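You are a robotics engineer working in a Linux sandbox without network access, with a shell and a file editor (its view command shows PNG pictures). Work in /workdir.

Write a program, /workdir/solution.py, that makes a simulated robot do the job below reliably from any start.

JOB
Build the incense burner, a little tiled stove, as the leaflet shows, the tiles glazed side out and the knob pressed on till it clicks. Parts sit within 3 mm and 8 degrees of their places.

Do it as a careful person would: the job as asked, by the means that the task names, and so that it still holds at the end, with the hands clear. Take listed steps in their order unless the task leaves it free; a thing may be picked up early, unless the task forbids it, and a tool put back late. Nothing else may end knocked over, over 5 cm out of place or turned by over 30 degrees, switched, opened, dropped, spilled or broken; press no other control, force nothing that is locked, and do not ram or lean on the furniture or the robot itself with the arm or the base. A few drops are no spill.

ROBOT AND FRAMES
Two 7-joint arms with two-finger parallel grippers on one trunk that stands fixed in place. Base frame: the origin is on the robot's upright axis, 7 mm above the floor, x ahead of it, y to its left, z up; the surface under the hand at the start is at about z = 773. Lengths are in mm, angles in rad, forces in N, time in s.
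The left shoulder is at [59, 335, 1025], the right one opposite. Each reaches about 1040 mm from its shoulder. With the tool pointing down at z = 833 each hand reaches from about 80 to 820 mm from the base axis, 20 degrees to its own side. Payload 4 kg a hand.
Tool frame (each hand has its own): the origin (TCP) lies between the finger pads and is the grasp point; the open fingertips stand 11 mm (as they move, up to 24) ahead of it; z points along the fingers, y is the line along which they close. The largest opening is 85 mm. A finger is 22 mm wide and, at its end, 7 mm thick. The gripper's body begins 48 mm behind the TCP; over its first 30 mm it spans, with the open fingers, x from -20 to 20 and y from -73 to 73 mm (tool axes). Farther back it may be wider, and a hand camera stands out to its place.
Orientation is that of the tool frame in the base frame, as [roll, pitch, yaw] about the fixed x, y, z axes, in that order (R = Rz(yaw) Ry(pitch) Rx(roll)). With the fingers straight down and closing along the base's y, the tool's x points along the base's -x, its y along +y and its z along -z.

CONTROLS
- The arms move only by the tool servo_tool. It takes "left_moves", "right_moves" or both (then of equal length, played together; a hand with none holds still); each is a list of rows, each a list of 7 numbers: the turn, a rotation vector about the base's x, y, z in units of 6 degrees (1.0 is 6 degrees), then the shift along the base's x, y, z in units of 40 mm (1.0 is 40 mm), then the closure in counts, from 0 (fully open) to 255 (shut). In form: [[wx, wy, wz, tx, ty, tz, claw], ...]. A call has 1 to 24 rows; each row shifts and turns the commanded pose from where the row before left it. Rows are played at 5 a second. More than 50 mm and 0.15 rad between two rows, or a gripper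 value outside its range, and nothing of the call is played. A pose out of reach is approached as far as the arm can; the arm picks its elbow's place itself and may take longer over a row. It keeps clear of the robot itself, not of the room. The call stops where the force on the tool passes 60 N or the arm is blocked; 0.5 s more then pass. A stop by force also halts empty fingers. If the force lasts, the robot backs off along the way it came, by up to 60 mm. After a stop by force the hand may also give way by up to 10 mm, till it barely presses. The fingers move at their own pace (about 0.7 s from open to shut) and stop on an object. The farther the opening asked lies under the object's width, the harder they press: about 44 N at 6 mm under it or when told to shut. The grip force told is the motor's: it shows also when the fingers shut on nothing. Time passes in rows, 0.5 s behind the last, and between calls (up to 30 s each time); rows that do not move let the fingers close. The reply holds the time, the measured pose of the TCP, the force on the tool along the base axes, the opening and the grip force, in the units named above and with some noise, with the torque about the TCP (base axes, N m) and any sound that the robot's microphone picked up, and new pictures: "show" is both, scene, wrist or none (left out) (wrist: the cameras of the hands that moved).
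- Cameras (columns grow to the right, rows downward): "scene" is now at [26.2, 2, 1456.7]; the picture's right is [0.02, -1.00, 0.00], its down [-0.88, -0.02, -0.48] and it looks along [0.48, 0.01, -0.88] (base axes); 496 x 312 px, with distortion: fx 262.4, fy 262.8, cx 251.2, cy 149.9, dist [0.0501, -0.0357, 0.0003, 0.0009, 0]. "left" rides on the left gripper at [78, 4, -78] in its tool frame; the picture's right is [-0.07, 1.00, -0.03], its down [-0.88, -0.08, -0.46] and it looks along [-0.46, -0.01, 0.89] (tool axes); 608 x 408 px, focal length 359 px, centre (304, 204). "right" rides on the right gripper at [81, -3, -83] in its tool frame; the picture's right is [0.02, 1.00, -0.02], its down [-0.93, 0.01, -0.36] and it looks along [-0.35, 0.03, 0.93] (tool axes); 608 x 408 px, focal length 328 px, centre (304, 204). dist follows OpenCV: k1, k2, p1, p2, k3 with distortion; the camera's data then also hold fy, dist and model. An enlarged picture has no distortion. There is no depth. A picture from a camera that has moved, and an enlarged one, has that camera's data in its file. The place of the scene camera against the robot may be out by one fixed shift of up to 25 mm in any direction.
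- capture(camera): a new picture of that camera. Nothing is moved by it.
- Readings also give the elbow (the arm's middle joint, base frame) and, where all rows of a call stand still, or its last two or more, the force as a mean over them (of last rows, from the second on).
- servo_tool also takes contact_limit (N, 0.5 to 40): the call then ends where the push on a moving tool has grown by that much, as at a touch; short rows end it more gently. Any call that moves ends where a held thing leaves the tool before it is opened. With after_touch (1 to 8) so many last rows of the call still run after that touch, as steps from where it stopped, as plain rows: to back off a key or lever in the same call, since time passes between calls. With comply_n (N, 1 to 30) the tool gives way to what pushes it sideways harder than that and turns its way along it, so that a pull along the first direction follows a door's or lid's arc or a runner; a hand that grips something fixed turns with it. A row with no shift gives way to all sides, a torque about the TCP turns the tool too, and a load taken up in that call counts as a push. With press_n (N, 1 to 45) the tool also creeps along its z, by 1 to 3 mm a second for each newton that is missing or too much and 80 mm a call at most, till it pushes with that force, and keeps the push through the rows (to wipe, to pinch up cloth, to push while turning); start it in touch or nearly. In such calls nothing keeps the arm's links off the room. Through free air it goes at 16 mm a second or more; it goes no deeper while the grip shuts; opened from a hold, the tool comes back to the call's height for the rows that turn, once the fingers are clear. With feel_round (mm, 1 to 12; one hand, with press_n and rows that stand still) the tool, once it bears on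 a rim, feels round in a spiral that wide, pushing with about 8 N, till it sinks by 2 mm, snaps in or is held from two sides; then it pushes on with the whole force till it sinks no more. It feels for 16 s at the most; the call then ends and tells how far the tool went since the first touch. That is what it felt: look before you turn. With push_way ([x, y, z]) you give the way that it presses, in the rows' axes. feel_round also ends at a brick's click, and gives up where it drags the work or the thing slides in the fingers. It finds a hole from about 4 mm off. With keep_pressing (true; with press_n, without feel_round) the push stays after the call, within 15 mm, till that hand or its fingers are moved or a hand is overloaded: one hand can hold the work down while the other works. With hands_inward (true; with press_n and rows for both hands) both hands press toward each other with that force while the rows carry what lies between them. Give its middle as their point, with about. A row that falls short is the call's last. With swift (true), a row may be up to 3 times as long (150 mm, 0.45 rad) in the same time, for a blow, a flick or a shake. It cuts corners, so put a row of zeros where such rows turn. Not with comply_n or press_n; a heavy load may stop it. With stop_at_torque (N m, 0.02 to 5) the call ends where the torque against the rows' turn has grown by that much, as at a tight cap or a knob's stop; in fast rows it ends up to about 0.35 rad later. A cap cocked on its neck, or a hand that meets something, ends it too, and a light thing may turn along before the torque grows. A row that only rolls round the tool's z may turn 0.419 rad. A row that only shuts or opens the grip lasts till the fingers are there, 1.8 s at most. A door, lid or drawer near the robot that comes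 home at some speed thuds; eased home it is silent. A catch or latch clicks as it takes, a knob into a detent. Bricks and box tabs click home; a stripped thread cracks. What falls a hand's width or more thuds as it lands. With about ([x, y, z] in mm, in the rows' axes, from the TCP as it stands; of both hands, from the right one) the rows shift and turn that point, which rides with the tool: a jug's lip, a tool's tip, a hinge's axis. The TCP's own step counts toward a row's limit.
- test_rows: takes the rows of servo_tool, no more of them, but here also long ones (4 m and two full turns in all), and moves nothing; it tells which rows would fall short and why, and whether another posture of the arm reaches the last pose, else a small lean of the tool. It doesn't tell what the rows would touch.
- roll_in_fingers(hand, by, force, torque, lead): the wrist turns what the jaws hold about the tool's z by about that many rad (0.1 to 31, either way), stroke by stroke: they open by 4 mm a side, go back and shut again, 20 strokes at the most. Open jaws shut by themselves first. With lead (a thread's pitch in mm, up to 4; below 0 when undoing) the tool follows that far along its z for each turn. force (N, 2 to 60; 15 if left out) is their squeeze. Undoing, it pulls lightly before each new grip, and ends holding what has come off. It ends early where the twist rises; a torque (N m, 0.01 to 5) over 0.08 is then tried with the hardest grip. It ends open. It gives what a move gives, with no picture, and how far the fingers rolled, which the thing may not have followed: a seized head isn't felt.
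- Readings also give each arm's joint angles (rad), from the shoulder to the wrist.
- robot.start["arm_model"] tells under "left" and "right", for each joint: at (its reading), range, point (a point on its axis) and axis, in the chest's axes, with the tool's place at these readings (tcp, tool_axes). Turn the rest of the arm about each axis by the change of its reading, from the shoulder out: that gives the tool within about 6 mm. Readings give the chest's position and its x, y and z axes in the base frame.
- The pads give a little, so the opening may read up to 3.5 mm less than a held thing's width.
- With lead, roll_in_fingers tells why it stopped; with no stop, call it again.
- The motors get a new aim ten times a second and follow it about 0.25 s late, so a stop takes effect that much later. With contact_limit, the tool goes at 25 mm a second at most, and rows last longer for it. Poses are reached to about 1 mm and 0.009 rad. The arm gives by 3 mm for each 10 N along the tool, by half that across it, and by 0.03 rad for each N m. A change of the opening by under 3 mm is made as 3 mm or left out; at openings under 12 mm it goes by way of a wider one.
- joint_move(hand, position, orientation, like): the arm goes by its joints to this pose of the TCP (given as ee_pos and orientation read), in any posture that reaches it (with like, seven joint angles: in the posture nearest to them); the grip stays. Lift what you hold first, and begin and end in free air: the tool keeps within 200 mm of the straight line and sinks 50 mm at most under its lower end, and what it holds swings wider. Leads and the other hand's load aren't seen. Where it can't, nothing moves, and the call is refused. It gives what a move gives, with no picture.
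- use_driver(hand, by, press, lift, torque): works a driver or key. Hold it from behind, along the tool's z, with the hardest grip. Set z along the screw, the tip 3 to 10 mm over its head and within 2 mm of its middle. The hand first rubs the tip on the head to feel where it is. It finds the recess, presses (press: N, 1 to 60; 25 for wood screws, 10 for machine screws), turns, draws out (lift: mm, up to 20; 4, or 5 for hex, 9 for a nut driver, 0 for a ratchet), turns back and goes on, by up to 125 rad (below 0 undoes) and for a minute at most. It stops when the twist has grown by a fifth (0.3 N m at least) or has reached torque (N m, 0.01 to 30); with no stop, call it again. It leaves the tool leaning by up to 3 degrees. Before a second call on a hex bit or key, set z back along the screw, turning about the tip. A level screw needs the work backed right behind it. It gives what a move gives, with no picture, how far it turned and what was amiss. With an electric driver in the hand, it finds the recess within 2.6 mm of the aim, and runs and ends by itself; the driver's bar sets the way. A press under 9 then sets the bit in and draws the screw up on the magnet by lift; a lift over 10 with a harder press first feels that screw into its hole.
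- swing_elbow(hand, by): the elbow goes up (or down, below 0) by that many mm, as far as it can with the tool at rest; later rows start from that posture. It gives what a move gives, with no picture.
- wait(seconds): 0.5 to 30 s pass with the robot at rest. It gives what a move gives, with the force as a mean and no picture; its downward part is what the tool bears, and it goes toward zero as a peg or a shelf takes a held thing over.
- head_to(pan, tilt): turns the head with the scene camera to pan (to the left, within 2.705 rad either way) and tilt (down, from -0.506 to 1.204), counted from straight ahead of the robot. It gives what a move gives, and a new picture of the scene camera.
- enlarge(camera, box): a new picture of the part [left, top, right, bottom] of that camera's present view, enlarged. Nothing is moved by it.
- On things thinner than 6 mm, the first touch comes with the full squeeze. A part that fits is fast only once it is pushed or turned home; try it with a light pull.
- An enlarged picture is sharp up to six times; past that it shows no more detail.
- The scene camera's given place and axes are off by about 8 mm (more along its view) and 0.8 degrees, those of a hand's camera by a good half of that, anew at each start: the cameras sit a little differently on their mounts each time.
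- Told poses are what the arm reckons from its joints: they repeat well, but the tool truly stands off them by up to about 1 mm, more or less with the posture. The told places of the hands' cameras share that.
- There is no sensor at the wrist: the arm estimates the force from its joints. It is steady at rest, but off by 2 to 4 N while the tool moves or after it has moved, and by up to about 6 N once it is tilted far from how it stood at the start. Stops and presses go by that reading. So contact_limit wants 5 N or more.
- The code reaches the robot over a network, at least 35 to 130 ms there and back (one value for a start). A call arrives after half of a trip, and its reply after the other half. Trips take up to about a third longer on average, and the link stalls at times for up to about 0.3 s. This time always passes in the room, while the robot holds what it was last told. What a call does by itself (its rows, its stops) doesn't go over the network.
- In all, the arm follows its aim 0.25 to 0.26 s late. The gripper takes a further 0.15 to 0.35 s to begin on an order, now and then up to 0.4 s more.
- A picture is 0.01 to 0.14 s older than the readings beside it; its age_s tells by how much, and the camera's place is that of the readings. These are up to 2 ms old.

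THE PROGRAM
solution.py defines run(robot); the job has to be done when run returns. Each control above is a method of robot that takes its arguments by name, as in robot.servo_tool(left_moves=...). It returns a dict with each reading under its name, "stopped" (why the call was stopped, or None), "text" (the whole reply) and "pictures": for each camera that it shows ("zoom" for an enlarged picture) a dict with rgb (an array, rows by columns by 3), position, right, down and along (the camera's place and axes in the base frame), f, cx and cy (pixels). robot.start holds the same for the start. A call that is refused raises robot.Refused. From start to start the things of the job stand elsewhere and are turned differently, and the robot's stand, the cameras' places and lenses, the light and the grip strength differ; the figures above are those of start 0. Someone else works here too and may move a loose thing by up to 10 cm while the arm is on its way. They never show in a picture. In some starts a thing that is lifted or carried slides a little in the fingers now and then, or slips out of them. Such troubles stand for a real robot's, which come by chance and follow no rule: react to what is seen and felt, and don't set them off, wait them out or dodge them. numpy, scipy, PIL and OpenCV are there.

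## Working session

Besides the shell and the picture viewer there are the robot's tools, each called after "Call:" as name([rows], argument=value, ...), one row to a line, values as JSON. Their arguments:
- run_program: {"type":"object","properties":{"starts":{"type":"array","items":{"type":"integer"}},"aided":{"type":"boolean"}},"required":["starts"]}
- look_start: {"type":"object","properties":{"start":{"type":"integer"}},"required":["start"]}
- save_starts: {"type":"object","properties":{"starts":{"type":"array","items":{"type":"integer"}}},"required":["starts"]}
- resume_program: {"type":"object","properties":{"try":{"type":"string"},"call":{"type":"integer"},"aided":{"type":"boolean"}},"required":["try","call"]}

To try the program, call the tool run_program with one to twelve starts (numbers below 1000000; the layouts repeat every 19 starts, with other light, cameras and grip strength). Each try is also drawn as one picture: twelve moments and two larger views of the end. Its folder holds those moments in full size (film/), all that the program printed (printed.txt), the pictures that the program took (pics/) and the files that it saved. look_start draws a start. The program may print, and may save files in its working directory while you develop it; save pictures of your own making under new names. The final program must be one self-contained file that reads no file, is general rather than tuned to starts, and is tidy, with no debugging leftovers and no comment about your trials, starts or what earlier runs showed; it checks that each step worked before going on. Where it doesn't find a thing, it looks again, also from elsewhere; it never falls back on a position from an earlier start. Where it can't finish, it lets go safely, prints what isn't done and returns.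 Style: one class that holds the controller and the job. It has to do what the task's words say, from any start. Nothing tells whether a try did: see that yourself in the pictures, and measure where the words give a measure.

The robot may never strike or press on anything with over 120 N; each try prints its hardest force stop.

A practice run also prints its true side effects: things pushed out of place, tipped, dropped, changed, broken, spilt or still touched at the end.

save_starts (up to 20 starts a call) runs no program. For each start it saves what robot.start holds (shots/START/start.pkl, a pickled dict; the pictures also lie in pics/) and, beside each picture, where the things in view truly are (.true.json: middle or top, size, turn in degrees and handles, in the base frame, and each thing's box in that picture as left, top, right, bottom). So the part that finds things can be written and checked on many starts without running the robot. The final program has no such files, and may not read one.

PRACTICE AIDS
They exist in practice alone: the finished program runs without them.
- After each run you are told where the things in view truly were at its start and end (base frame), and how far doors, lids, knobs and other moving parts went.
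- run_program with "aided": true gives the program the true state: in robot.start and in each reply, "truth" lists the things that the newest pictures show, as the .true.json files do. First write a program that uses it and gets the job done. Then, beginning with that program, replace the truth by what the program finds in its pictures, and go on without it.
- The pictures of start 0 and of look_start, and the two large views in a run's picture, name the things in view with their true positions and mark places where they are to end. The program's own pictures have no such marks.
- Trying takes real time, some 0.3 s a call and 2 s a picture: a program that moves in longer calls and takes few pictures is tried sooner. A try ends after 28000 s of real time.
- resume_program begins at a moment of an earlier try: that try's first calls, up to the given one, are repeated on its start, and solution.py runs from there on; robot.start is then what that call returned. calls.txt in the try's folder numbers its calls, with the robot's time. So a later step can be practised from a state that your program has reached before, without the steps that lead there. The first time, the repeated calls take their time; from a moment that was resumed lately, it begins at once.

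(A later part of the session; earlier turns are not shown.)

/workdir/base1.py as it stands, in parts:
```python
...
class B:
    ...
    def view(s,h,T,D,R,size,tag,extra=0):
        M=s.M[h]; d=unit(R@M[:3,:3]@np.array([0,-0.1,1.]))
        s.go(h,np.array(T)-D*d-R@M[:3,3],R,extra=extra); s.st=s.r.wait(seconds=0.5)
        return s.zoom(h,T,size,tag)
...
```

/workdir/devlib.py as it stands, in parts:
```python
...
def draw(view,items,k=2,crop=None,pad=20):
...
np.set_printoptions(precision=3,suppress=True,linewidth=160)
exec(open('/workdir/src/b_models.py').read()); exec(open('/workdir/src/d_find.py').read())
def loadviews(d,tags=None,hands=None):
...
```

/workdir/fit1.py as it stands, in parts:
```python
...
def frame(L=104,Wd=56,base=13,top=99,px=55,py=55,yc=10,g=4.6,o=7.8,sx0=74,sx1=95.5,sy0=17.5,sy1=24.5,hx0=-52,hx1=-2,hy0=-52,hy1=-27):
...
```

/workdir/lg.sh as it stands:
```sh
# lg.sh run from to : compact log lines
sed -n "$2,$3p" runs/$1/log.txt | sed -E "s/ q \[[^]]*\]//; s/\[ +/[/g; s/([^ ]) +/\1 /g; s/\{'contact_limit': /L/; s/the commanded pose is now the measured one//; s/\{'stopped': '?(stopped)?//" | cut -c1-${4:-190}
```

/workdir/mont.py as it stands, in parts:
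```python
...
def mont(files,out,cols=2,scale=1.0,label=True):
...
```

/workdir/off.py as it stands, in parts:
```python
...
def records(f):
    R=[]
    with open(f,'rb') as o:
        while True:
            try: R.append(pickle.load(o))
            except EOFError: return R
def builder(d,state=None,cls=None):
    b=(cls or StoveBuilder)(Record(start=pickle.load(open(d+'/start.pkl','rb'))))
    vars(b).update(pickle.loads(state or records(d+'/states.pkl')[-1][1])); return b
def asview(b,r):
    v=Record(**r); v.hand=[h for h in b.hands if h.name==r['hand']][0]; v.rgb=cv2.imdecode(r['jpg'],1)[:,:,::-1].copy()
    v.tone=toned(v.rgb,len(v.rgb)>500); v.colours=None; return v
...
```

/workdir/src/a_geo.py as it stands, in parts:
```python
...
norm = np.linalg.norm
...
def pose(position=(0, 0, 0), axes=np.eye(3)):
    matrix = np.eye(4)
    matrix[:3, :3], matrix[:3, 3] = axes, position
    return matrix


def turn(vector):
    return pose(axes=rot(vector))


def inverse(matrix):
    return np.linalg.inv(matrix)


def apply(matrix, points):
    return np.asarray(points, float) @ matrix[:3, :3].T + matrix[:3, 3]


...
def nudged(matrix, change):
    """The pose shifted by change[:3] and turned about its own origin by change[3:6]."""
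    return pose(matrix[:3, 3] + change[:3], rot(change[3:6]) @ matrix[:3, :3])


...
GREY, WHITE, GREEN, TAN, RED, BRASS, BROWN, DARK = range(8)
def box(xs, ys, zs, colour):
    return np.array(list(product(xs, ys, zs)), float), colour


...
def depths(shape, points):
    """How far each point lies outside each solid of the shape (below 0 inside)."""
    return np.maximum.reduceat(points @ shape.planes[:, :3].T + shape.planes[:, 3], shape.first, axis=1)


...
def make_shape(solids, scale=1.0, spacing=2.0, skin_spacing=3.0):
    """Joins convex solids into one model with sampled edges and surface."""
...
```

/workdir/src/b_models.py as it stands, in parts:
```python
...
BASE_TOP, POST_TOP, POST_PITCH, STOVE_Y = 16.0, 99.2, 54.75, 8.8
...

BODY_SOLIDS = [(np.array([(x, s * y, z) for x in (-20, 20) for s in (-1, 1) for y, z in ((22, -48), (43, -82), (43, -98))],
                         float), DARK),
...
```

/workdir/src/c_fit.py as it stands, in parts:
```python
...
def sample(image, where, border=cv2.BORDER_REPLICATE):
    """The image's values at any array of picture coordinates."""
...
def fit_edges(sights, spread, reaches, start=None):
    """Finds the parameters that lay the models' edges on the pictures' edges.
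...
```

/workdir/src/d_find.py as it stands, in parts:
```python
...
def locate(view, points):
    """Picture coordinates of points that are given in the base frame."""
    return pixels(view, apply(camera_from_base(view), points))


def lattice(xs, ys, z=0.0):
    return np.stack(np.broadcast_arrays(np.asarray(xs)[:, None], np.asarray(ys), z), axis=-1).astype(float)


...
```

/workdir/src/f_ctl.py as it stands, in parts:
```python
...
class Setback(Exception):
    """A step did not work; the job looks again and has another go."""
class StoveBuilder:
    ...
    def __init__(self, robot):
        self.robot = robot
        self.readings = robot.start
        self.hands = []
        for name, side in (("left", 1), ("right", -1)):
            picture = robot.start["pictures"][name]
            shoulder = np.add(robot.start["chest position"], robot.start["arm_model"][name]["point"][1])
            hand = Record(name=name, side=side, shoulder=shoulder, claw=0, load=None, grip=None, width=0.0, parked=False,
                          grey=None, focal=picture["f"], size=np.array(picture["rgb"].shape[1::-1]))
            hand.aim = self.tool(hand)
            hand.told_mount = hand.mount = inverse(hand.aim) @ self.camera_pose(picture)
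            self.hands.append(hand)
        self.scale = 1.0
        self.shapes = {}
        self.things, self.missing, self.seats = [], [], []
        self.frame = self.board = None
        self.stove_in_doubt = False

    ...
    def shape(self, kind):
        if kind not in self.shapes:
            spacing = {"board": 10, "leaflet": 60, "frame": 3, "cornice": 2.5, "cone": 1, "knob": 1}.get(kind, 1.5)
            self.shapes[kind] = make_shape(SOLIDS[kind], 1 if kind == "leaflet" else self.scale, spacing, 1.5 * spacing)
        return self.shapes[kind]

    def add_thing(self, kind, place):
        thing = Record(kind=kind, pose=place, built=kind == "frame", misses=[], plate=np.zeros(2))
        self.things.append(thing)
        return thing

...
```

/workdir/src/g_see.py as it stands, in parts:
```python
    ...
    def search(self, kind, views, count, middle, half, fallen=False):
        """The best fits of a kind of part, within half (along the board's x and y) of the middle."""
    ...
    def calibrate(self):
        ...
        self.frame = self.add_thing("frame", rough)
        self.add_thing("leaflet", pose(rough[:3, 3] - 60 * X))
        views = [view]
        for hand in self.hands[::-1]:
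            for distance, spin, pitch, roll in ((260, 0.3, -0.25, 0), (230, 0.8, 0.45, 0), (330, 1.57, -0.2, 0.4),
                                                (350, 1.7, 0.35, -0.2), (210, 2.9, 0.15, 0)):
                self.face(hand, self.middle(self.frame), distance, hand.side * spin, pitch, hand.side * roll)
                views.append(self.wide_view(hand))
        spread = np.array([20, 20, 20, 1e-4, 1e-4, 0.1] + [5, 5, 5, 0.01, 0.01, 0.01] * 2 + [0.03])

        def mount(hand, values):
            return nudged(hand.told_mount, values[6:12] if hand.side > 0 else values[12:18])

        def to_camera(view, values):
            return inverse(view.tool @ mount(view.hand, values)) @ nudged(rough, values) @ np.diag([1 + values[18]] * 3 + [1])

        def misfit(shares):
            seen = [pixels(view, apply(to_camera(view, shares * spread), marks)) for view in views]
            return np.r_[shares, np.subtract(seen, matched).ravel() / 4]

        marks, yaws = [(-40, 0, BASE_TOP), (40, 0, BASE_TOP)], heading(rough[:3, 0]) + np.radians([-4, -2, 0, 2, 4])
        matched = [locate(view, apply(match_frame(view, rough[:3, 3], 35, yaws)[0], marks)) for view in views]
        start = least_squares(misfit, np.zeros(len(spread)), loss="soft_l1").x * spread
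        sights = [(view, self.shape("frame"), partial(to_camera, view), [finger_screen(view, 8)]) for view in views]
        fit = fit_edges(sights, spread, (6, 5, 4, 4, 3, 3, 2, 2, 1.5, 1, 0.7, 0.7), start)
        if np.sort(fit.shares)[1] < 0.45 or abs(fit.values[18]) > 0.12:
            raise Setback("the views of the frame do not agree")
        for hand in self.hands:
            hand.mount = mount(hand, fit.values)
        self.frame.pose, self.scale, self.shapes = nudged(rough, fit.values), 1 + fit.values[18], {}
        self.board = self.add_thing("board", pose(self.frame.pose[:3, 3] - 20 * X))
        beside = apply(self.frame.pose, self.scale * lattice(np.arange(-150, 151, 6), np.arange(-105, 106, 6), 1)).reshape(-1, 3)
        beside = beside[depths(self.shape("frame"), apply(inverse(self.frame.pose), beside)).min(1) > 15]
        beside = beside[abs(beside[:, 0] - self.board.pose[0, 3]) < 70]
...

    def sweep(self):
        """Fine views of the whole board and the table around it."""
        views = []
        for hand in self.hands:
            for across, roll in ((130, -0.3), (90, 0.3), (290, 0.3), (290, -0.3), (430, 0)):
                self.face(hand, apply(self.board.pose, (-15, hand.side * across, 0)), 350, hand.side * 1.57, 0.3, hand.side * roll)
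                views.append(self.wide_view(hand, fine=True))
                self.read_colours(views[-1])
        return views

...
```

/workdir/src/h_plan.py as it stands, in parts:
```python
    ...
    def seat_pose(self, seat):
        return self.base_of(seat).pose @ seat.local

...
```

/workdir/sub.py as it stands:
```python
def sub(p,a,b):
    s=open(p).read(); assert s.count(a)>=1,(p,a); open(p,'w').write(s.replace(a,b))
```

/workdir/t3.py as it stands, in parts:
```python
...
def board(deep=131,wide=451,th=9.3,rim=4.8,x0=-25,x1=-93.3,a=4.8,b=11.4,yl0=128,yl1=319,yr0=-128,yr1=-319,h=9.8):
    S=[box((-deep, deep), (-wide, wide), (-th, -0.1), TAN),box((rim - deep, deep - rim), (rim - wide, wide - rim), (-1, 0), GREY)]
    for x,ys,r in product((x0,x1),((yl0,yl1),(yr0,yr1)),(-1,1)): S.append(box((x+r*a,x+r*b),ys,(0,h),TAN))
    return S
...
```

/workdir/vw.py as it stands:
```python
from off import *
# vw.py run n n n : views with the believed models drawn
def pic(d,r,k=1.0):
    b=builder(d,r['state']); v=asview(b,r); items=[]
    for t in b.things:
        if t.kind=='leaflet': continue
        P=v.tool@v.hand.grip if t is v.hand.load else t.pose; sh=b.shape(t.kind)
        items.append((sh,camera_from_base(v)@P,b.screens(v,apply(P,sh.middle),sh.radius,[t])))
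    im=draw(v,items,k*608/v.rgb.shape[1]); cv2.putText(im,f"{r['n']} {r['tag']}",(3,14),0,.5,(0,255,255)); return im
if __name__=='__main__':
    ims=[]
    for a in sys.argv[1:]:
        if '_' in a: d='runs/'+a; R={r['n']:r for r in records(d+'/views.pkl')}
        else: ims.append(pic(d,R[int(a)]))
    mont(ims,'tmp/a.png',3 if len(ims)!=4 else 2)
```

```bash
cd /workdir; cat > t23.py <<'E'
from off import *
np.set_printoptions(precision=2,suppress=True,linewidth=250)
plate=make_shape([box((10.9,11),(-2.5,2.5),(-17,17),GREY)],spacing=.5)
ALL=[];ims=[]
for s in (0,1,2,3,4,5,6,8):
    d=f'runs/013_start{s}'; R=records(d+'/views.pkl'); b=builder(d)
    for h in b.hands:
        V=[asview(b,r) for r in R if r['hand']==h.name and r['tag'] in('calibrate',)][:45]
        def place(v,side,p):
            return inverse(nudged(h.mount,np.r_[p[:3],0,0,0]))@turn(Z*p[5])@pose((0,side*46.2,-9.3))@np.diag([1,1+p[3],1+p[4],1])
        S=[(v,plate,partial(place,v,side),[]) for v in V for side in(-1,1)]
        f=fit_edges(S,[2,2,2,.1,.05,.02],(2,2,1.5,1.5,1,1,.7,.5,.4))
        print(s,h.name[0],f.values,f.deviation[:3],round(f.share,2),int(f.count),[v.gap for v in V]); ALL.append(f.values)
        if s in(0,4,5): ims.append(draw(V[1],[(plate,place(V[1],side,f.values),[]) for side in(-1,1)],1.5)[330:])
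np.set_printoptions(precision=3)
print(np.median(ALL,0),np.std(ALL,0)); mont(ims,'tmp/a.png',2)
E
python t23.py
```

```text
0 l [-0.34 -0.12  0.26  0.   -0.01  0.  ] [0.04 0.05 0.16] 0.99 2370 [85.2, 85.2, 85.2, 85.2, 85.2]
0 r [-2.07 -1.04  0.73  0.02  0.07 -0.  ] [0.06 0.07 0.2 ] 0.88 2370 [85.2, 85.2, 85.2, 85.2, 85.2]
1 l [-0.62 -0.23  0.69  0.01 -0.01  0.  ] [0.05 0.05 0.19] 0.99 2370 [85.2, 85.2, 85.2, 85.2, 85.2]
1 r [-0.92 -0.57 -0.26  0.02 -0.01  0.  ] [0.05 0.05 0.16] 0.99 2370 [85.2, 85.2, 85.2, 85.2, 85.2]
2 l [-0.78 -0.08  1.16  0.01 -0.01  0.  ] [0.05 0.09 0.82] 0.99 1990 [85.2, 85.2, 85.2, 85.2, 85.2]
2 r [-0.71  0.13  1.45  0.04 -0.01  0.  ] [0.05 0.06 0.18] 0.98 2370 [85.2, 85.2, 85.2, 85.2, 85.2]
3 l [-0.98 -0.14  1.18  0.   -0.01 -0.  ] [0.05 0.07 0.15] 0.99 2280 [85.2, 85.2, 85.2, 85.2, 85.2]
3 r [-0.9  -0.06  1.29  0.01 -0.01 -0.  ] [0.04 0.06 0.16] 0.99 2370 [85.2, 85.2, 85.2, 85.2, 85.2]
4 l [-0.9   0.08  1.24  0.03 -0.   -0.  ] [0.06 0.1  0.2 ] 0.98 2130 [85.1, 85.1, 85.1, 85.1, 85.1]
4 r [-0.8   0.15  1.29  0.   -0.01  0.  ] [0.04 0.05 0.15] 0.99 2370 [85.1, 85.1, 85.1, 85.1, 85.1]
5 l [-0.55  0.12  1.77 -0.01 -0.01  0.  ] [0.04 0.06 0.16] 0.99 2370 [85.1, 85.1, 85.1, 85.1, 85.1]
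5 r [-1.34 -0.46  2.22 -0.   -0.    0.01] [0.06 0.05 0.15] 0.99 2370 [85.1, 85.1, 85.1, 85.1, 85.1]
6 l [-0.46  0.09 -0.51  0.01 -0.   -0.  ] [0.06 0.08 0.17] 0.99 2150 [85.1, 85.1, 85.1, 85.1, 85.1]
6 r [-0.48 -0.55 -0.8   0.05 -0.01  0.  ] [0.05 0.09 0.22] 0.98 2165 [85.1, 85.1, 85.1, 85.1, 85.1]
8 l [-1.3   0.04  1.95  0.01 -0.   -0.  ] [0.05 0.05 0.17] 0.99 2370 [85.1, 85.1, 85.1, 85.1, 85.1]
8 r [-1.26  0.15  1.17  0.02 -0.   -0.  ] [0.05 0.06 0.17] 0.99 2370 [85.1, 85.1, 85.1, 85.1, 85.1]
[-0.851 -0.068  1.177  0.013 -0.006  0.   ] [0.418 0.326 0.838 0.015 0.019 0.003]
```

View /workdir/tmp/a.png

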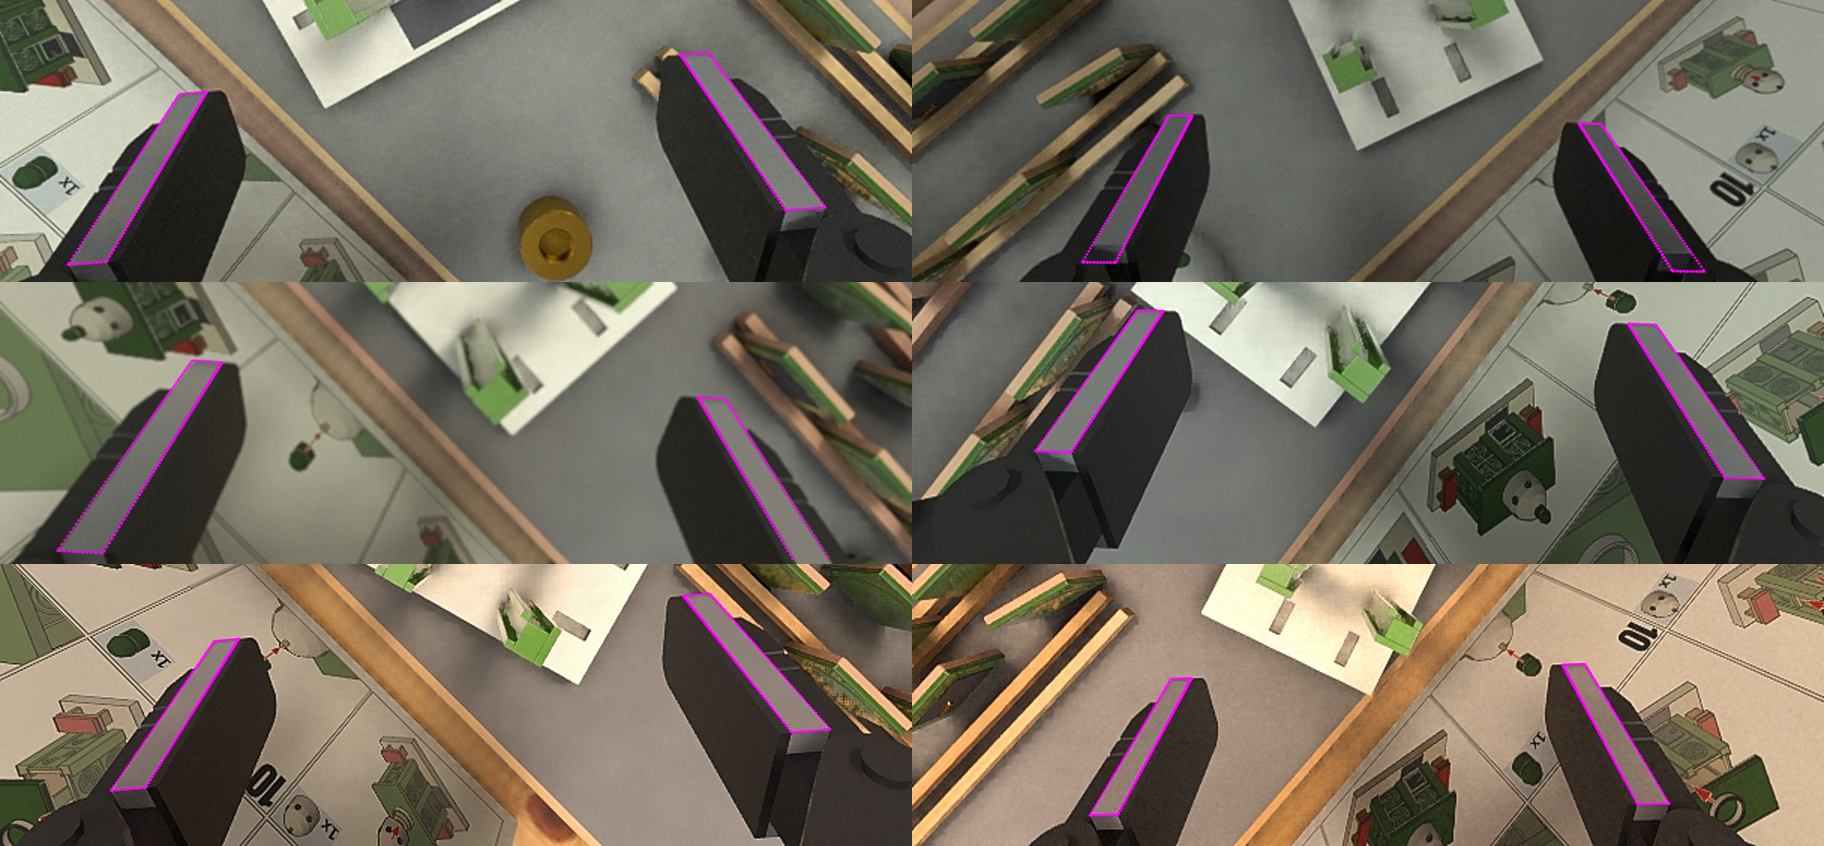

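```bash
cd /workdir; n=$(grep -n '^fill.*knob' runs/013_start5/log.txt | head -1| cut -d: -f1); sh lg.sh 013_start5 $n $((n+48)) 165; n=$(grep -n '^fill.*knob' runs/013_start2/log.txt | head -1| cut -d: -f1); sh lg.sh 013_start2 $((n+4)) $((n+26)) 165 | grep -v detour
```

```text
fill #608 <knob knob>
 detour #608 [<knob [629.3 -369.31 784.79] z[-0.55 -0.83 0.03] y42.8>] <knob knob>
 = detour <plan right <knob [629.3 -369.31 784.79] z[-0.55 -0.83 0.03] y42.8> to free spot cost 15.0 w15.1 gap27 [20.82 0. 21.56] z[-0.87 0. -0.5 ] y180.0> 7.2s
 pick #608 <plan right <knob [629.3 -369.31 784.79] z[-0.55 -0.83 0.03] y42.8> to free spot cost 15.0 w15.1 gap27 [20.82 0. 21.56] z[-0.87 0. -0.5 ] y180.0>
   . r #610 32 [616.66 -422.59 855.49] err [0.24 -1.21 -0.19] F [-1.8, -2.4, 2.0] gap 26.8 0.0 t 940.0 
   view 105 pick
  = measure <fit knob q0.76 s1.00 c0.70 n111 v[-0.91 -2.45 -0.05 -0. 0. -0.01] [628.44 -371.79 785.05] z[-0.56 -0.83 0. ] y-33.8> 0.1s
   . r #613 7 [620.91 -392.69 805.17] err [0.09 -0.71 0.03] F [-2.2, -3.3, 3.6] gap 26.8 0.1 t 944.0 L8} 
   . r #614 1 [620.91 -392.69 805.17] err [0.19 -2.51 3.03] F [-1.9, -4.4, 6.7] gap 0.0 83.8 t 945.4 
   . r #615 1 [620.91 -392.69 808.2 ] err [0.29 -0.51 0.8 ] F [-1.1, -2.8, 3.8] gap 0.0 83.6 t 946.1 
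   . r #616 1 [620.91 -392.69 808.2 ] err [0.49 -0.61 -0.3 ] F [-0.9, -1.3, 2.4] gap 26.8 0.3 t 947.3 
   . r #617 5 [620.91 -392.69 868.2 ] err [0.09 0.09 -0.1 ] F [-0.6, -1.7, 1.1] gap 26.8 0.1 t 948.8 
  lose #617 <knob [628.44 -371.79 785.05] z[-0.56 -0.83 0. ] y-33.8> [622.76 -380.26 785.05]
  !! pick the fingers missed the knob
 !! fill the fingers missed the knob
recover #617
fill #618 <knob knob>
 find_again #618 <knob> [571.61 48.53 933.48] z[-0. -0. 1.] y-139.8
   . r #620 32 [630.3 -383.45 989.43] err [0.4 0.15 -1.03] F [-0.3, -0.1, 0.4] gap 85.1 0.1 t 957.5 
   view 106 find_again
   . r #626 7 [594.87 -480.63 961.37] err [-0.67 -0.17 -0.17] F [-1.7, -1.4, 1.5] gap 85.1 0.0 t 960.9 
   view 107 find_again
   . r #632 6 [639.36 -477.52 964.48] err [-0.06 -0.88 -0.18] F [-2.0, -1.6, 1.6] gap 85.1 0.0 t 964.0 
   view 108 find_again
  = measure <fit knob q0.00 s0.00 c0.00 n0 v[0. 0. 0. 0. 0. 0.] [571.61 48.53 933.48] z[-0. -0. 1.] y-139.8> 0.0s
  = search [<fit knob q0.69 s0.75 c0.89 n347 v[0.03 -0.28 1.28 -0.02 0.01 0.01] [635.59 -364.05 782.67] z[-0.57 -0.82 0.02] y56.3>] 0.5s
 detour #637 [<knob [635.59 -364.05 782.67] z[-0.57 -0.82 0.02] y56.3>] <knob knob>
 = detour <plan right <knob [635.59 -364.05 782.67] z[-0.57 -0.82 0.02] y56.3> to free spot cost 8.0 w20.4 gap28 [-4.81 -19.98 10.19] z[0. 1. -0.] y180.0> 56.2s
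 pick #637 <plan right <knob [635.59 -364.05 782.67] z[-0.57 -0.82 0.02] y56.3> to free spot cost 8.0 w20.4 gap28 [-4.81 -19.98 10.19] z[0. 1. -0.] y180.0>
   . r #638 19 [633.8 -375.17 862.89] err [0.2 -0.23 -0.49] F [-1.5, -1.7, 2.1] gap 28.1 0.0 t 999.7 
   view 109 pick
  = measure <fit knob q0.67 s0.84 c0.80 n110 v[-1.57 -1.4 0.01 0. -0. -0.02] [634.19 -365.57 782.92] z[-0.58 -0.81 -0. ] y144.4> 0.0s
   . r #641 7 [632.17 -376.65 802.89] err [-0.57 0.05 4.01] F [-2.2, -2.3, 7.9] gap 28.1 0.7 t 1003.8 L8} 
   . r #642 1 [632.17 -376.65 802.89] err [-0.67 0.15 4.11] F [-4.5, -1.8, 12.8] gap 28.4 0.8 t 1004.6 L8} 
   . r #643 1 [632.17 -376.65 802.89] err [-0.57 0.15 4.11] F [-5.3, -1.7, 15.8] gap 28.4 2.4 t 1005.3 L8} 
   . r #644 1 [632.17 -376.65 802.89] err [-0.47 -2.95 4.61] F [-6.3, -4.6, 15.4] gap 21.2 93.4 t 1006.9 
   . r #645 5 [632.17 -376.65 862.89] err [0.03 -0.05 -4.09] F [-1.0, -1.0, 0.5] gap 21.2 93.6 t 1008.4 
 put #645 <right> <free spot>
  lose #647 <knob [634.19 -365.57 782.92] z[-0.58 -0.81 -0. ] y144.4> [445.9 63.8 863.8]
   . r #647 33 [446.04 64.32 837.55] err [-0.14 -0.52 26.25] F [0.5, -0.8, 0.8] gap 0.0 66.9 t 1016.0  in row 8 (right hand): the held thing left the tool; ', 'heard
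  !! put the knob slipped from the right hand
 !! fill the knob slipped from the right hand
recover #647
fill #648 <knob knob>
 find_again #648 <knob> [571.61 48.53 933.48] z[-0. -0. 1.] y-139.8
   . r #649 17 [389.8 -535.4 1054.8] err [-0.1 0.3 -0.8] F [-0.7, -0.9, 1.8] gap 0.0 67.6 t 1021.0 
   . l #650 13 [443.13 45.11 992.98] err [-1.03 0.79 -0.78] F [-0.8, 0.7, 0.5] gap 85.1 0.2 t 1024.3 
   view 110 find_again
   . l #656 7 [402.57 148.03 971.33] err [-0.47 1.67 0.07] F [-1.3, -0.2, 1.1] gap 85.1 0.0 t 1027.7 
   . r #427 29 [578.8 -268.26 848.73] err [0. 0.86 -0.43] F [1.1, 0.9, 1.1] gap 20.5 0.1 t 726.9 
   view 75 pick
  = measure <fit knob q0.72 s0.96 c0.66 n118 v[-1.21 -0.18 -0. 0. 0. -0. ] [631.81 -278.76 778.4 ] z[-0.86 0.51 0. ] y-120.8> 0.1s
   . r #430 7 [610.14 -272.08 798.46] err [-0.74 -0.12 1.04] F [0.6, 1.4, 1.8] gap 20.5 0.1 t 731.4 L8} "stopped in row 7 (right hand): the force on the tool changed
  !! pick something is in the right hand's way
 !! fill something is in the right hand's way
recover #430
  . r #432 3 [609.47 -271.99 829.53] err [-0.17 0.29 0.07] F [0.3, 1.5, 0.5] gap 20.5 0.1 t 733.7 
  . r #433 3 [609.47 -271.99 859.53] err [-0.17 -0.61 0.07] F [0.1, 0.8, -0.2] gap 20.5 0.1 t 734.9 
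fill #433 <knob knob>
 pick #433 <plan right <knob [631.81 -278.76 778.4 ] z[-0.86 0.51 0. ] y-120.8> to free spot cost 17.0 w15.9 gap21 [20.76 0. 22.03] z[-0.87 0. -0.5 ] y180.0>
   . r #434 2 [577.61 -268.35 848.73] err [-0.21 0.25 -0.03] F [-0.1, -0.2, 1.6] gap 20.5 0.0 t 746.3 
   view 76 pick
  = measure <fit knob q0.73 s0.97 c0.67 n118 v[-0.05 -0.23 0.01 0. 0. 0. ] [631.77 -278.97 778.41] z[-0.86 0.51 0. ] y-120.7> 0.1s
   . r #437 7 [610.09 -272.33 798.47] err [-0.79 -0.37 0.93] F [-0.3, 0.2, 1.5] gap 20.5 0.0 t 750.5 L8} 
   . r #438 1 [610.09 -272.33 798.47] err [-0.39 -0.17 0.93] F [-0.8, 0.3, 2.9] gap 20.5 0.3 t 751.3 L8} 
   . r #439 1 [610.09 -272.33 798.47] err [-0.19 0.33 0.73] F [0.7, 1.1, 3.1] gap 15.5 91.2 t 752.7 
   . r #440 5 [610.09 -272.33 858.47] err [0.21 0.43 0.03] F [1.4, 1.0, 0.0] gap 15.5 90.6 t 754.2 
 put #440 <right> <free spot>
   . r #441 21 [504.54 -143.62 822.68] err [0.56 0.22 -0.78] F [4.1, 0.8, -0.6] gap 15.5 91.1 t 759.1 
   view 77 put
```

```bash
cd /workdir; python vw.py 013_start5 105 106 109 013_start2 75 013_start8 $(grep -A6 -m1 '^fill.*knob' runs/013_start8/log.txt | grep -o 'view [0-9]*' | cut -d' ' -f2) 013_start1 82
```

```text
(no output)
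```

View /workdir/tmp/a.png

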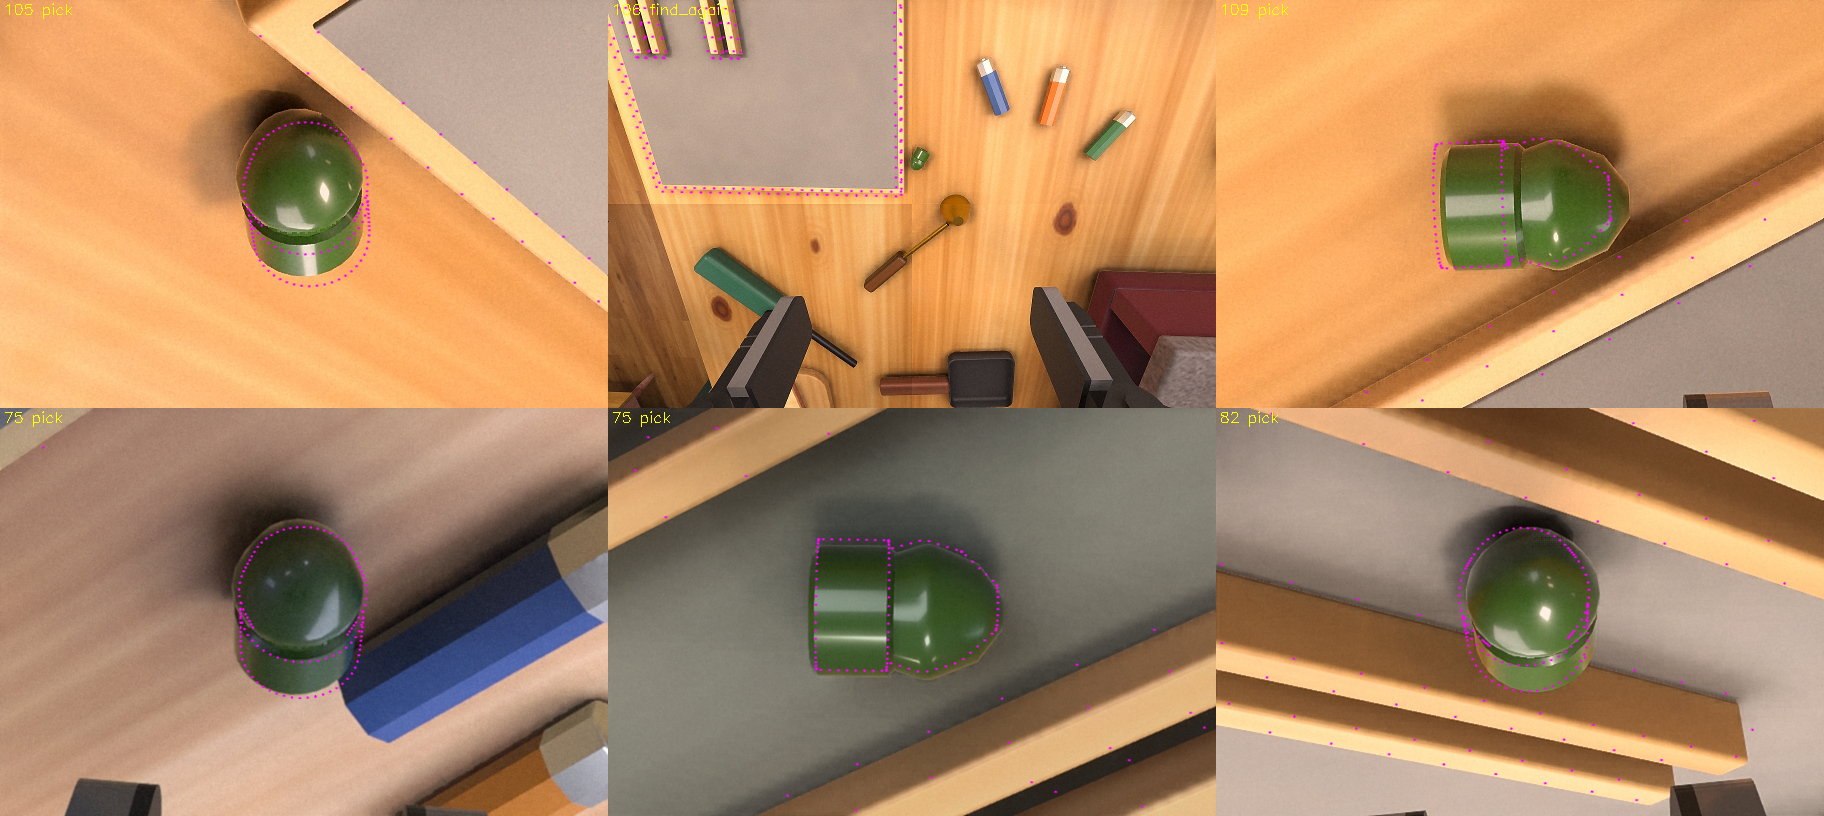

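```bash
cd /workdir; cat > fin.py <<'E'
from off import *
np.set_printoptions(precision=1,suppress=True,linewidth=250)
import re
for d in sorted(glob.glob(f'runs/{sys.argv[1]}_start*'),key=lambda f:int(re.search(r'start(\d+)',f)[1])):
    try: b=builder(d)
    except Exception: continue
    o=[]
    for s in b.seats:
        P=[t for t in b.things if t.kind==s.kind and t.built]
        if not s.done: continue
        e=min((inverse(b.seat_pose(s))@t.pose for t in P),key=lambda e:norm(e[:3,3]))
        o.append('%s %.1f'%(s.kind[:3],norm(e[:3,3])) if s.kind not in('tile','door') else '%.1f'%norm(e[:3,3]))
        if s.kind in('cornice','knob'): o.append(str((inverse(b.frame.pose)@P[0].pose)[:2,3]-(0,STOVE_Y*b.scale)))
    print(d[5:],' '.join(o))
E
python fin.py 013; n=$(grep -n '^fill.*cornice' runs/013_start0/log.txt | head -1| cut -d: -f1); sh lg.sh 013_start0 $n $((n+62)) 165 | grep -E 'plan|fit|L7'; ls shots; cat shots/0/pics/000_left.true.json | head -c 900
```

```text
013_start0 ben 0.1 ben 0.4 0.5 0.4 0.4 0.7 0.7 0.5 0.7 0.3 0.6 0.8 0.4 0.2 cor 1.5 [0.1 1.5] dis 0.4 con 1.5 dom 1.9 kno 2.3 [-1.9  2.2]
013_start1 ben 0.2 ben 1.0 0.6 0.4 0.2 0.3 0.8 0.6 0.5 0.5 0.2 0.5 0.3 0.6 cor 1.0 [0.9 0.3] dis 0.1 con 0.1 dom 2.0 kno 0.4 [-0.9  1.5]
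013_start2 ben 0.4 ben 0.5 0.7 0.8 0.5 0.5 0.0 0.2 0.2 0.4 0.4 0.3 0.4 0.5 cor 0.2 [-0.1 -0.2] dis 1.3 con 0.4 dom 0.1 kno 1.4 [-0.6  1. ]
013_start3 ben 0.6 ben 0.8 0.3 0.4 0.3 0.3 0.4 0.2 0.6 0.2 0.4 0.2 0.6 0.2 cor 1.9 [-1.7  1. ] dis 0.2 con 0.6 dom 0.8 kno 0.6 [-2.4  0.3]
013_start4 ben 0.5 ben 0.5 0.6 0.4 0.4 0.1 0.6 0.8 0.2 0.8 0.4 0.6 0.2 0.3 cor 0.8 [0.6 0.4] dis 0.1 con 1.9 dom 0.2 kno 1.4 [ 0.4 -0.9]
013_start5 ben 0.8 ben 0.5 1.1 0.3 0.9 1.0 0.4 0.9 0.8 0.3 0.3 0.6 0.6 0.4 cor 1.2 [ 1.2 -0.3] dis 0.7 con 0.5 dom 2.0 kno 1.1 [1.5 2.8]
013_start6 ben 0.5 ben 0.2 0.2 0.5 0.8 0.7 0.3 0.2 0.6 0.8 1.1 1.0 0.6 0.7 cor 1.5 [ 1.5 -0.2] dis 1.5 con 0.4 dom 0.5
013_start8 ben 1.2 ben 0.8 0.5 0.5 0.5 0.6 0.9 0.3 0.6 0.5 0.9 0.9 0.7 0.2 cor 0.9 [-0.3 -0.8] dis 0.5 con 0.4 dom 0.8
 pick #494 <plan left <cornice [602.8 347.94 780.76] z[-0.01 -0. 1. ] y129.1> to cornice cost 0.0 w44.0 gap56 [0. 0. 40.06] z[0. 0. -1.] y180.0>
  = measure <fit cornice q0.88 s0.94 c0.96 n302 v[-0.09 0.56 -0.02 -0. -0. 0.01] [602.54 348.45 780.74] z[-0. 0. 1.] y129.5> 0.1s
  = measure <fit frame q0.23 s0.71 c0.09 n101 v[-0.27 2.06 -0. 0. 0. -0.03] [489.52 18.97 781.23] z[0. -0. 1.] y159.0> 0.1s
   = measure <fit cornice q0.80 s0.90 c0.90 n220 v[0.03 0.01 0.06 -0. -0. 0. ] [486.29 9.02 902.48] z[0. 0. 1.] y160.5> 0.0s
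   . l #507 9 [486.22 10.98 909.23] err [0.68 0.12 10.77] F [-1.0, -1.1, -1.4] gap 42.0 43.8 t 758.2 L7} "stopped in row 6 (left hand): the force on the tool changed
  = measure <fit frame q0.20 s0.66 c0.07 n93 v[-0.09 0.87 -0. 0. 0. -0.01] [489.44 19.84 781.23] z[0. -0. 1.] y158.5> 0.1s
   = measure <fit cornice q0.68 s0.75 c0.90 n220 v[-0.03 0.04 0.06 -0. -0. 0. ] [486.24 11.16 891.81] z[0. 0. 1.] y159.1> 0.0s
   . l #512 9 [486.1 11.9 909.35] err [0.5 -0.4 11.05] F [-1.0, -1.1, -0.6] gap 42.0 44.0 t 763.6 L7} "stopped in row 7 (left hand): the force on the tool changed by
  = measure <fit frame q0.26 s0.98 c0.08 n44 v[-1.15 0.06 -0. 0. 0. 0. ] [488.28 19.89 781.23] z[0. -0. 1.] y158.8> 0.1s
   = measure <fit cornice q0.67 s0.74 c0.90 n220 v[-0.02 0.01 0.05 -0. -0. 0. ] [486.36 12.04 891.94] z[-0. -0. 1.] y158.5> 0.0s
   . l #517 9 [485.73 11.66 909.84] err [0.57 -0.76 9.56] F [-1.3, -1.7, -1.7] gap 42.0 43.4 t 769.1 L7} "stopped in row 7 (left hand): the force on the tool changed
  = measure <fit frame q0.16 s1.00 c0.07 n13 v[-0.01 -0.03 -0. 0. 0. 0. ] [488.27 19.87 781.23] z[0. -0. 1.] y158.9> 0.1s
   = measure <fit cornice q0.59 s0.66 c0.90 n222 v[-0.4 -0.09 0. 0. -0. -0. ] [485.66 11.03 890.01] z[0. 0.01 1. ] y158.7> 0.0s
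   . l #522 9 [484.58 11.98 910.85] err [-0.68 -1.48 5.95] F [-1.5, -5.4, -0.1] gap 42.0 43.6 t 775.0 L7} "stopped in row 9 (left hand): the force on the tool change
  = measure <fit cornice q0.46 s0.53 c0.82 n302 v[-1.81 0. 0.02 0. -0. -0. ] [483.31 11.7 872.37] z[0. -0. 1.] y158.8> 0.1s
 pick #527 <plan left <dish [581.96 162.77 781.17] z[-0.01 -0. 1. ] y-1.9> to dish cost 0.7 w34.9 gap47 [0. 0. 33.42] z[0. 0. -1.] y180.0>
  = measure <fit dish q0.80 s0.90 c0.94 n158 v[-0.33 0.53 0.01 0. 0. -0. ] [581.5 163.27 781.18] z[0. -0. 1.] y102.9> 0.0s
  = measure <fit cornice q0.55 s0.64 c0.83 n179 v[-0.42 -0.69 0. 0. -0. 0.02] [482.9 11. 872.37] z[-0. -0. 1.] y159.9> 0.0s
   = measure <fit dish q0.85 s1.00 c0.87 n139 v[0.11 0.12 0.03 0. 0. 0. ] [483.76 12.49 918.32] z[-0. -0. 1.] y8.9> 0.0s
0
1
2
3
4
5
6
7
8
{"time_s": 0.0, "things": [{"name": "model stove frame", "centre": [490.0, 16.0, 831.0], "size": [208.0, 112.0, 99.0], "yaw": 161.0, "tilt": 0, "foot_top_z": [781.0, 880.0], "box": [33, 78, 193, 285]}, {"name": "model bench", "centre": [519.0, 258.0, 798.0], "size": [23.0, 61.0, 33.0], "yaw": -3.0, "tilt": 0, "foot_top_z": [781.0, 815.0], "box": [319, 180, 374, 210]}, {"name": "model bench", "centre": [590.0, -389.0, 798.0], "size": [23.0, 61.0, 33.0], "yaw": 32.0, "tilt": 0, "foot_top_z": [781.0, 815.0]}, {"name": "fire door tile", "centre": [395.0, -204.0, 802.0], "size": [45.0, 9.0, 41.0], "yaw": 87.0, "tilt": 0, "foot_top_z": [781.0, 823.0]}, {"name": "stove tile", "centre": [399.0, 254.0, 802.0], "size": [45.0, 8.0, 41.0], "yaw": 82.0, "tilt": 0, "foot_top_z": [781.0, 823.0], "box": [315, 78, 366, 96]}, {"name": "stove tile", "centre": [403.0, 315.0, 802.0], "size": [45.0, 8.0, 41.0
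```

```bash
cd /workdir; python - <<'E'
import json,glob
for s in range(9):
    T={}
    for f in glob.glob(f'shots/{s}/pics/*.true.json'):
        for t in json.load(open(f))['things']: T[t['name'],tuple(t.get('centre',()))]=t
    print(s,[(t['name'][-12:],t.get('size'),t.get('foot_top_z')) for t in T.values() if any(k in t['name'] for k in('stove frame','board','mat','knob','table','snuffer'))])
    if s==0: print({t['name'] for t in T.values()})
E
```

```text
0 [(' stove frame', [208.0, 112.0, 99.0], [781.0, 880.0])]
{'stove cornice', 'model stove frame', 'fire door tile', 'stove tile', 'model bench'}
1 [(' stove frame', [210.0, 113.0, 100.0], [793.0, 893.0])]
2 [(' stove frame', [209.0, 113.0, 100.0], [779.0, 879.0])]
3 [(' stove frame', [207.0, 111.0, 99.0], [790.0, 889.0])]
4 [(' stove frame', [202.0, 109.0, 96.0], [792.0, 889.0])]
5 [(' stove frame', [199.0, 107.0, 95.0], [784.0, 879.0])]
6 [(' stove frame', [212.0, 114.0, 101.0], [780.0, 881.0])]
7 [(' stove frame', [200.0, 108.0, 96.0], [785.0, 880.0])]
8 [(' stove frame', [200.0, 107.0, 95.0], [795.0, 890.0])]
```

Call:
save_starts(starts=[19,20,21,22,23,24,25,26,27,38,39,40,41,42,43,44,45,46])

```text
shots/19: start.pkl, pics/000_scene.true.json, pics/000_right.true.json, pics/000_left.true.json
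shots/20: start.pkl, pics/000_scene.true.json, pics/000_right.true.json, pics/000_left.true.json
shots/21: start.pkl, pics/000_scene.true.json, pics/000_right.true.json, pics/000_left.true.json
shots/22: start.pkl, pics/000_scene.true.json, pics/000_right.true.json, pics/000_left.true.json
shots/23: start.pkl, pics/000_scene.true.json, pics/000_right.true.json, pics/000_left.true.json
shots/24: start.pkl, pics/000_scene.true.json, pics/000_right.true.json, pics/000_left.true.json
shots/25: start.pkl, pics/000_scene.true.json, pics/000_right.true.json, pics/000_left.true.json
shots/26: start.pkl, pics/000_scene.true.json, pics/000_right.true.json, pics/000_left.true.json
shots/27: start.pkl, pics/000_scene.true.json, pics/000_right.true.json, pics/000_left.true.json
shots/38: start.pkl, pics/000_scene.true.json, pics/000_right.true.json, pics/000_left.true.json
shots/39: start.pkl, pics/000_scene.true.json, pics/000_right.true.json, pics/000_left.true.json
shots/40: start.pkl, pics/000_scene.true.json, pics/000_right.true.json, pics/000_left.true.json
shots/41: start.pkl, pics/000_scene.true.json, pics/000_right.true.json, pics/000_left.true.json
shots/42: start.pkl, pics/000_scene.true.json, pics/000_right.true.json, pics/000_left.true.json
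shots/43: start.pkl, pics/000_scene.true.json, pics/000_right.true.json, pics/000_left.true.json
shots/44: start.pkl, pics/000_scene.true.json, pics/000_right.true.json, pics/000_left.true.json
shots/45: start.pkl, pics/000_scene.true.json, pics/000_right.true.json, pics/000_left.true.json
shots/46: start.pkl, pics/000_scene.true.json, pics/000_right.true.json, pics/000_left.true.json
```

```bash
cd /workdir; python - <<'E'
import json,glob
for s0 in range(9):
  for s in (s0,s0+19,s0+38):
    T={}
    for f in glob.glob(f'shots/{s}/pics/*.true.json'):
        for t in json.load(open(f))['things']: T[t['name'],tuple(t.get('centre',()))]=t
    print(s,' '.join('%s%s%s'%(t['name'].split()[-1][:4],[int(x) for x in t['centre']],'' if not t.get('tilt') else 'T%d'%t['tilt']) for t in sorted(T.values(),key=lambda t:t['name']) if 'centre' in t and (any(k in t['name'] for k in('stove frame','knob','bench','cone','dome','dish','cornice')) or 'tile' in t['name'] and t['tilt']>12)).replace(', ',','))
E
```

```text
0 benc[519,258,798] benc[590,-389,798] fram[490,16,831] corn[603,349,794]
19 benc[519,258,798] benc[590,-389,798] fram[490,16,831] corn[603,349,794]
38 benc[519,258,798] benc[590,-389,798] fram[490,16,831] corn[603,349,794]
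1 benc[398,447,810] benc[495,-332,810] fram[532,72,843] corn[596,412,806]
20 benc[398,447,810] benc[495,-332,810] fram[532,72,843] corn[596,412,806]
39 benc[398,447,810] benc[495,-332,810] fram[532,72,843] corn[596,412,806]
2 benc[335,424,796] benc[495,-289,796] fram[473,27,829] corn[521,285,791]
21 knob[623,-282,778]T89 benc[335,424,796] benc[495,-289,796] fram[473,27,829] corn[521,285,791] dome[583,-353,808]
40 benc[335,424,796] benc[495,-289,796] fram[473,27,829] corn[521,285,791]
3 benc[251,436,807] benc[310,-301,807] fram[400,83,839] corn[438,427,802]
22 benc[251,436,807] benc[310,-301,807] fram[400,83,839] corn[438,427,802]
41 benc[251,436,807] benc[310,-301,807] fram[400,83,839] corn[438,427,802]
4 benc[340,574,809] benc[480,-196,809] fram[507,146,840] corn[527,437,804]
23 dish[538,-131,801] benc[480,-196,809] fram[507,146,840] corn[527,437,804]
42 benc[340,574,809] benc[480,-196,809] fram[507,146,840] corn[527,437,804]
5 benc[433,368,796]T12 benc[568,-345,800] fram[563,46,831] corn[588,405,796]
24 benc[434,368,796]T12 benc[568,-345,800] fram[563,46,831] corn[588,405,796]
43 benc[434,368,796]T12 benc[568,-345,800] fram[563,46,831] corn[588,405,796]
6 cone[383,-236,792] dish[439,-125,789] benc[272,76,797] benc[283,-319,797] fram[416,38,830] corn[482,317,793]
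25 benc[272,76,797] benc[283,-319,797] fram[416,38,830] corn[482,317,793]
44 knob[439,-218,788]T89 cone[383,-236,792] dish[439,-125,789] fram[416,38,830] corn[482,317,793] dome[422,-291,810]
7 benc[412,257,801] benc[394,-258,801] fram[532,140,833] corn[593,429,797]
26 benc[412,257,801] benc[394,-258,801] fram[532,140,833] corn[593,429,797]
45 benc[412,257,801] benc[394,-258,801] fram[532,140,833] corn[593,429,797]
8 cone[463,-84,806] dish[256,-185,801]T29 benc[358,461,811] benc[465,-322,802] fram[351,112,842] corn[431,344,806]
27 benc[358,461,811] benc[465,-322,802] fram[351,112,842] corn[431,344,806]
46 cone[463,-83,806] dish[256,-185,801]T29 benc[358,461,811] benc[465,-322,802] fram[351,112,842] corn[431,344,806] dome[510,-181,822]
```

```bash
cd /workdir; cat sub.py; python - <<'E'
from sub import sub
sub('src/b_models.py','''BODY_SOLIDS = [''','''# The pads' bright side faces, which the camera sees, with the fingers fully open.
PAD_FACES = [box((11.75, 11.85), (side * 43.67, side * 48.73), (-27.4, 6.4), GREY) for side in (-1, 1)]
BODY_SOLIDS = [''')
sub('src/f_ctl.py','''grey=None, focal''','''pads=np.zeros(3), grey=None, focal''')
sub('src/g_see.py','''        spread = np.array([20, 20, 20, 1e-4, 1e-4, 0.1] + [5, 5, 5, 0.01, 0.01, 0.01] * 2 + [0.03])

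        def mount(hand, values):
            return nudged(hand.told_mount, values[6:12] if hand.side > 0 else values[12:18])

        def to_camera(view, values):
            return inverse(view.tool @ mount(view.hand, values)) @ nudged(rough, values) @ np.diag([1 + values[18]] * 3 + [1])
''','''        self.fit_cameras(views, rough)
        self.board = self.add_thing("board", pose(self.frame.pose[:3, 3] - 20 * X))
        beside = apply(self.frame.pose, self.scale * lattice(np.arange(-150, 151, 6), np.arange(-105, 106, 6), 1)).reshape(-1, 3)
        beside = beside[depths(self.shape("frame"), apply(inverse(self.frame.pose), beside)).min(1) > 15]
        beside = beside[abs(beside[:, 0] - self.board.pose[0, 3]) < 70]
        for hand in self.hands:
            tones = [sample(view.tone, locate(view, beside)) for view in views if view.hand is hand]
            hand.grey = np.median(np.vstack(tones), axis=0)

    def fit_cameras(self, views, rough):
        """Fits the frame's pose and size, and each hand's camera mount and the offset of its pads, to the views."""
        spread = np.array([20, 20, 20, 1e-4, 1e-4, 0.1, 0.03] + [5, 5, 5, 0.01, 0.01, 0.01, 0.7, 0.7, 0.05] * 2)

        def own(hand, values):
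            return values[7:16] if hand.side > 0 else values[16:]

        def to_camera(view, values):
            mount = nudged(view.hand.told_mount, own(view.hand, values))
            return inverse(view.tool @ mount) @ nudged(rough, values) @ np.diag([1 + values[6]] * 3 + [1])

        def pads_to_camera(hand, values):
            return inverse(nudged(hand.told_mount, own(hand, values))) @ pose(own(hand, values)[6:])
''')
s=open('src/g_see.py').read()
a=s.index('        if np.sort(fit.shares)[1] < 0.45'); b=s.index('    def sweep')
s=s[:a]+'''        if np.sort(fit.shares)[1] < 0.45 or abs(fit.values[6]) > 0.12:
            raise Setback("the views of the frame do not agree")
        pads = make_shape(PAD_FACES, spacing=0.7)
        sights += [(view, pads, partial(pads_to_camera, view.hand), []) for view in views]
        values = fit_edges(sights, spread, (2.5, 2, 1.5, 1, 1, 0.7, 0.5), fit.values).values
        for hand in self.hands:
            hand.mount, hand.pads = nudged(hand.told_mount, own(hand, values)), own(hand, values)[6:]
        self.frame.pose, self.scale, self.shapes = nudged(rough, values), 1 + values[6], {}

'''+s[b:]
open('src/g_see.py','w').write(s)
E
cat > t24.py <<'E'
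from off import *
import json
np.set_printoptions(precision=2,suppress=True,linewidth=250)
for s in range(9):
    d=f'runs/013_start{s}'; R=records(d+'/views.pkl'); old=builder(d,R[12]['state']); b=builder(d,R[10]['state'])
    V=[asview(b,r) for r in R if r['tag'] in('calibrate','spot_frame')]
    b.fit_cameras(V,b.frame.pose)
    T=[t for f in glob.glob(f'shots/{s}/pics/*.true.json') for t in json.load(open(f))['things'] if 'stove frame' in t['name']][0]
    print(s,'true',T['centre'],T['foot_top_z'],T['size'][0],'| old',old.frame.pose[:3,3],round(old.scale*207.5,1),'| new',b.frame.pose[:3,3],round(b.scale*207.5,1),[h.pads for h in b.hands])
E
python t24.py
```

```text
def sub(p,a,b):
    s=open(p).read(); assert s.count(a)>=1,(p,a); open(p,'w').write(s.replace(a,b))
0 true [490.0, 16.0, 831.0] [781.0, 880.0] 208.0 | old [489.87  16.87 781.27] 206.7 | new [489.89  16.84 781.02] 207.1 [array([-0.17,  0.09,  0.01]), array([ 0.71,  0.69, -0.01])]
1 true [532.0, 72.0, 843.0] [793.0, 893.0] 210.0 | old [531.75  72.74 793.12] 209.1 | new [531.72  72.74 793.04] 209.9 [array([-0.01,  0.3 , -0.01]), array([0.23, 0.63, 0.01])]
2 true [473.0, 27.0, 829.0] [779.0, 879.0] 209.0 | old [473.19  27.45 778.4 ] 210.0 | new [473.18  27.45 778.42] 209.9 [array([-0.1 ,  0.07,  0.  ]), array([-0.21, -0.12, -0.  ])]
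3 true [400.0, 83.0, 839.0] [790.0, 889.0] 207.0 | old [399.64  83.54 789.7 ] 207.5 | new [399.63  83.54 789.71] 207.4 [array([ 0.11,  0.16, -0.  ]), array([0.01, 0.04, 0.  ])]
4 true [507.0, 146.0, 840.0] [792.0, 889.0] 202.0 | old [507.15 146.18 792.18] 202.4 | new [507.14 146.19 792.18] 202.3 [array([-0.01, -0.06, -0.  ]), array([-0.04, -0.16,  0.  ])]
5 true [563.0, 46.0, 831.0] [784.0, 879.0] 199.0 | old [563.48  45.97 783.15] 199.5 | new [563.45  45.98 783.26] 199.0 [array([-0.41, -0.05,  0.  ]), array([ 0.23,  0.56, -0.  ])]
6 true [416.0, 38.0, 830.0] [780.0, 881.0] 212.0 | old [416.    37.87 779.77] 210.8 | new [416.01  37.68 779.41] 212.3 [array([ 0.2 , -0.36,  0.  ]), array([0.19, 0.33, 0.  ])]
7 true [532.0, 140.0, 833.0] [785.0, 880.0] 200.0 | old [532.21 140.22 784.16] 200.3 | new [532.2  140.21 784.04] 201.1 [array([ 0.42, -0.06, -0.  ]), array([ 0.16, -0.16,  0.  ])]
8 true [351.0, 112.0, 842.0] [795.0, 890.0] 200.0 | old [351.88 112.57 794.2 ] 200.5 | new [351.86 112.54 794.23] 200.2 [array([ 0.25, -0.07, -0.01]), array([ 0.29, -0.15,  0.01])]
```

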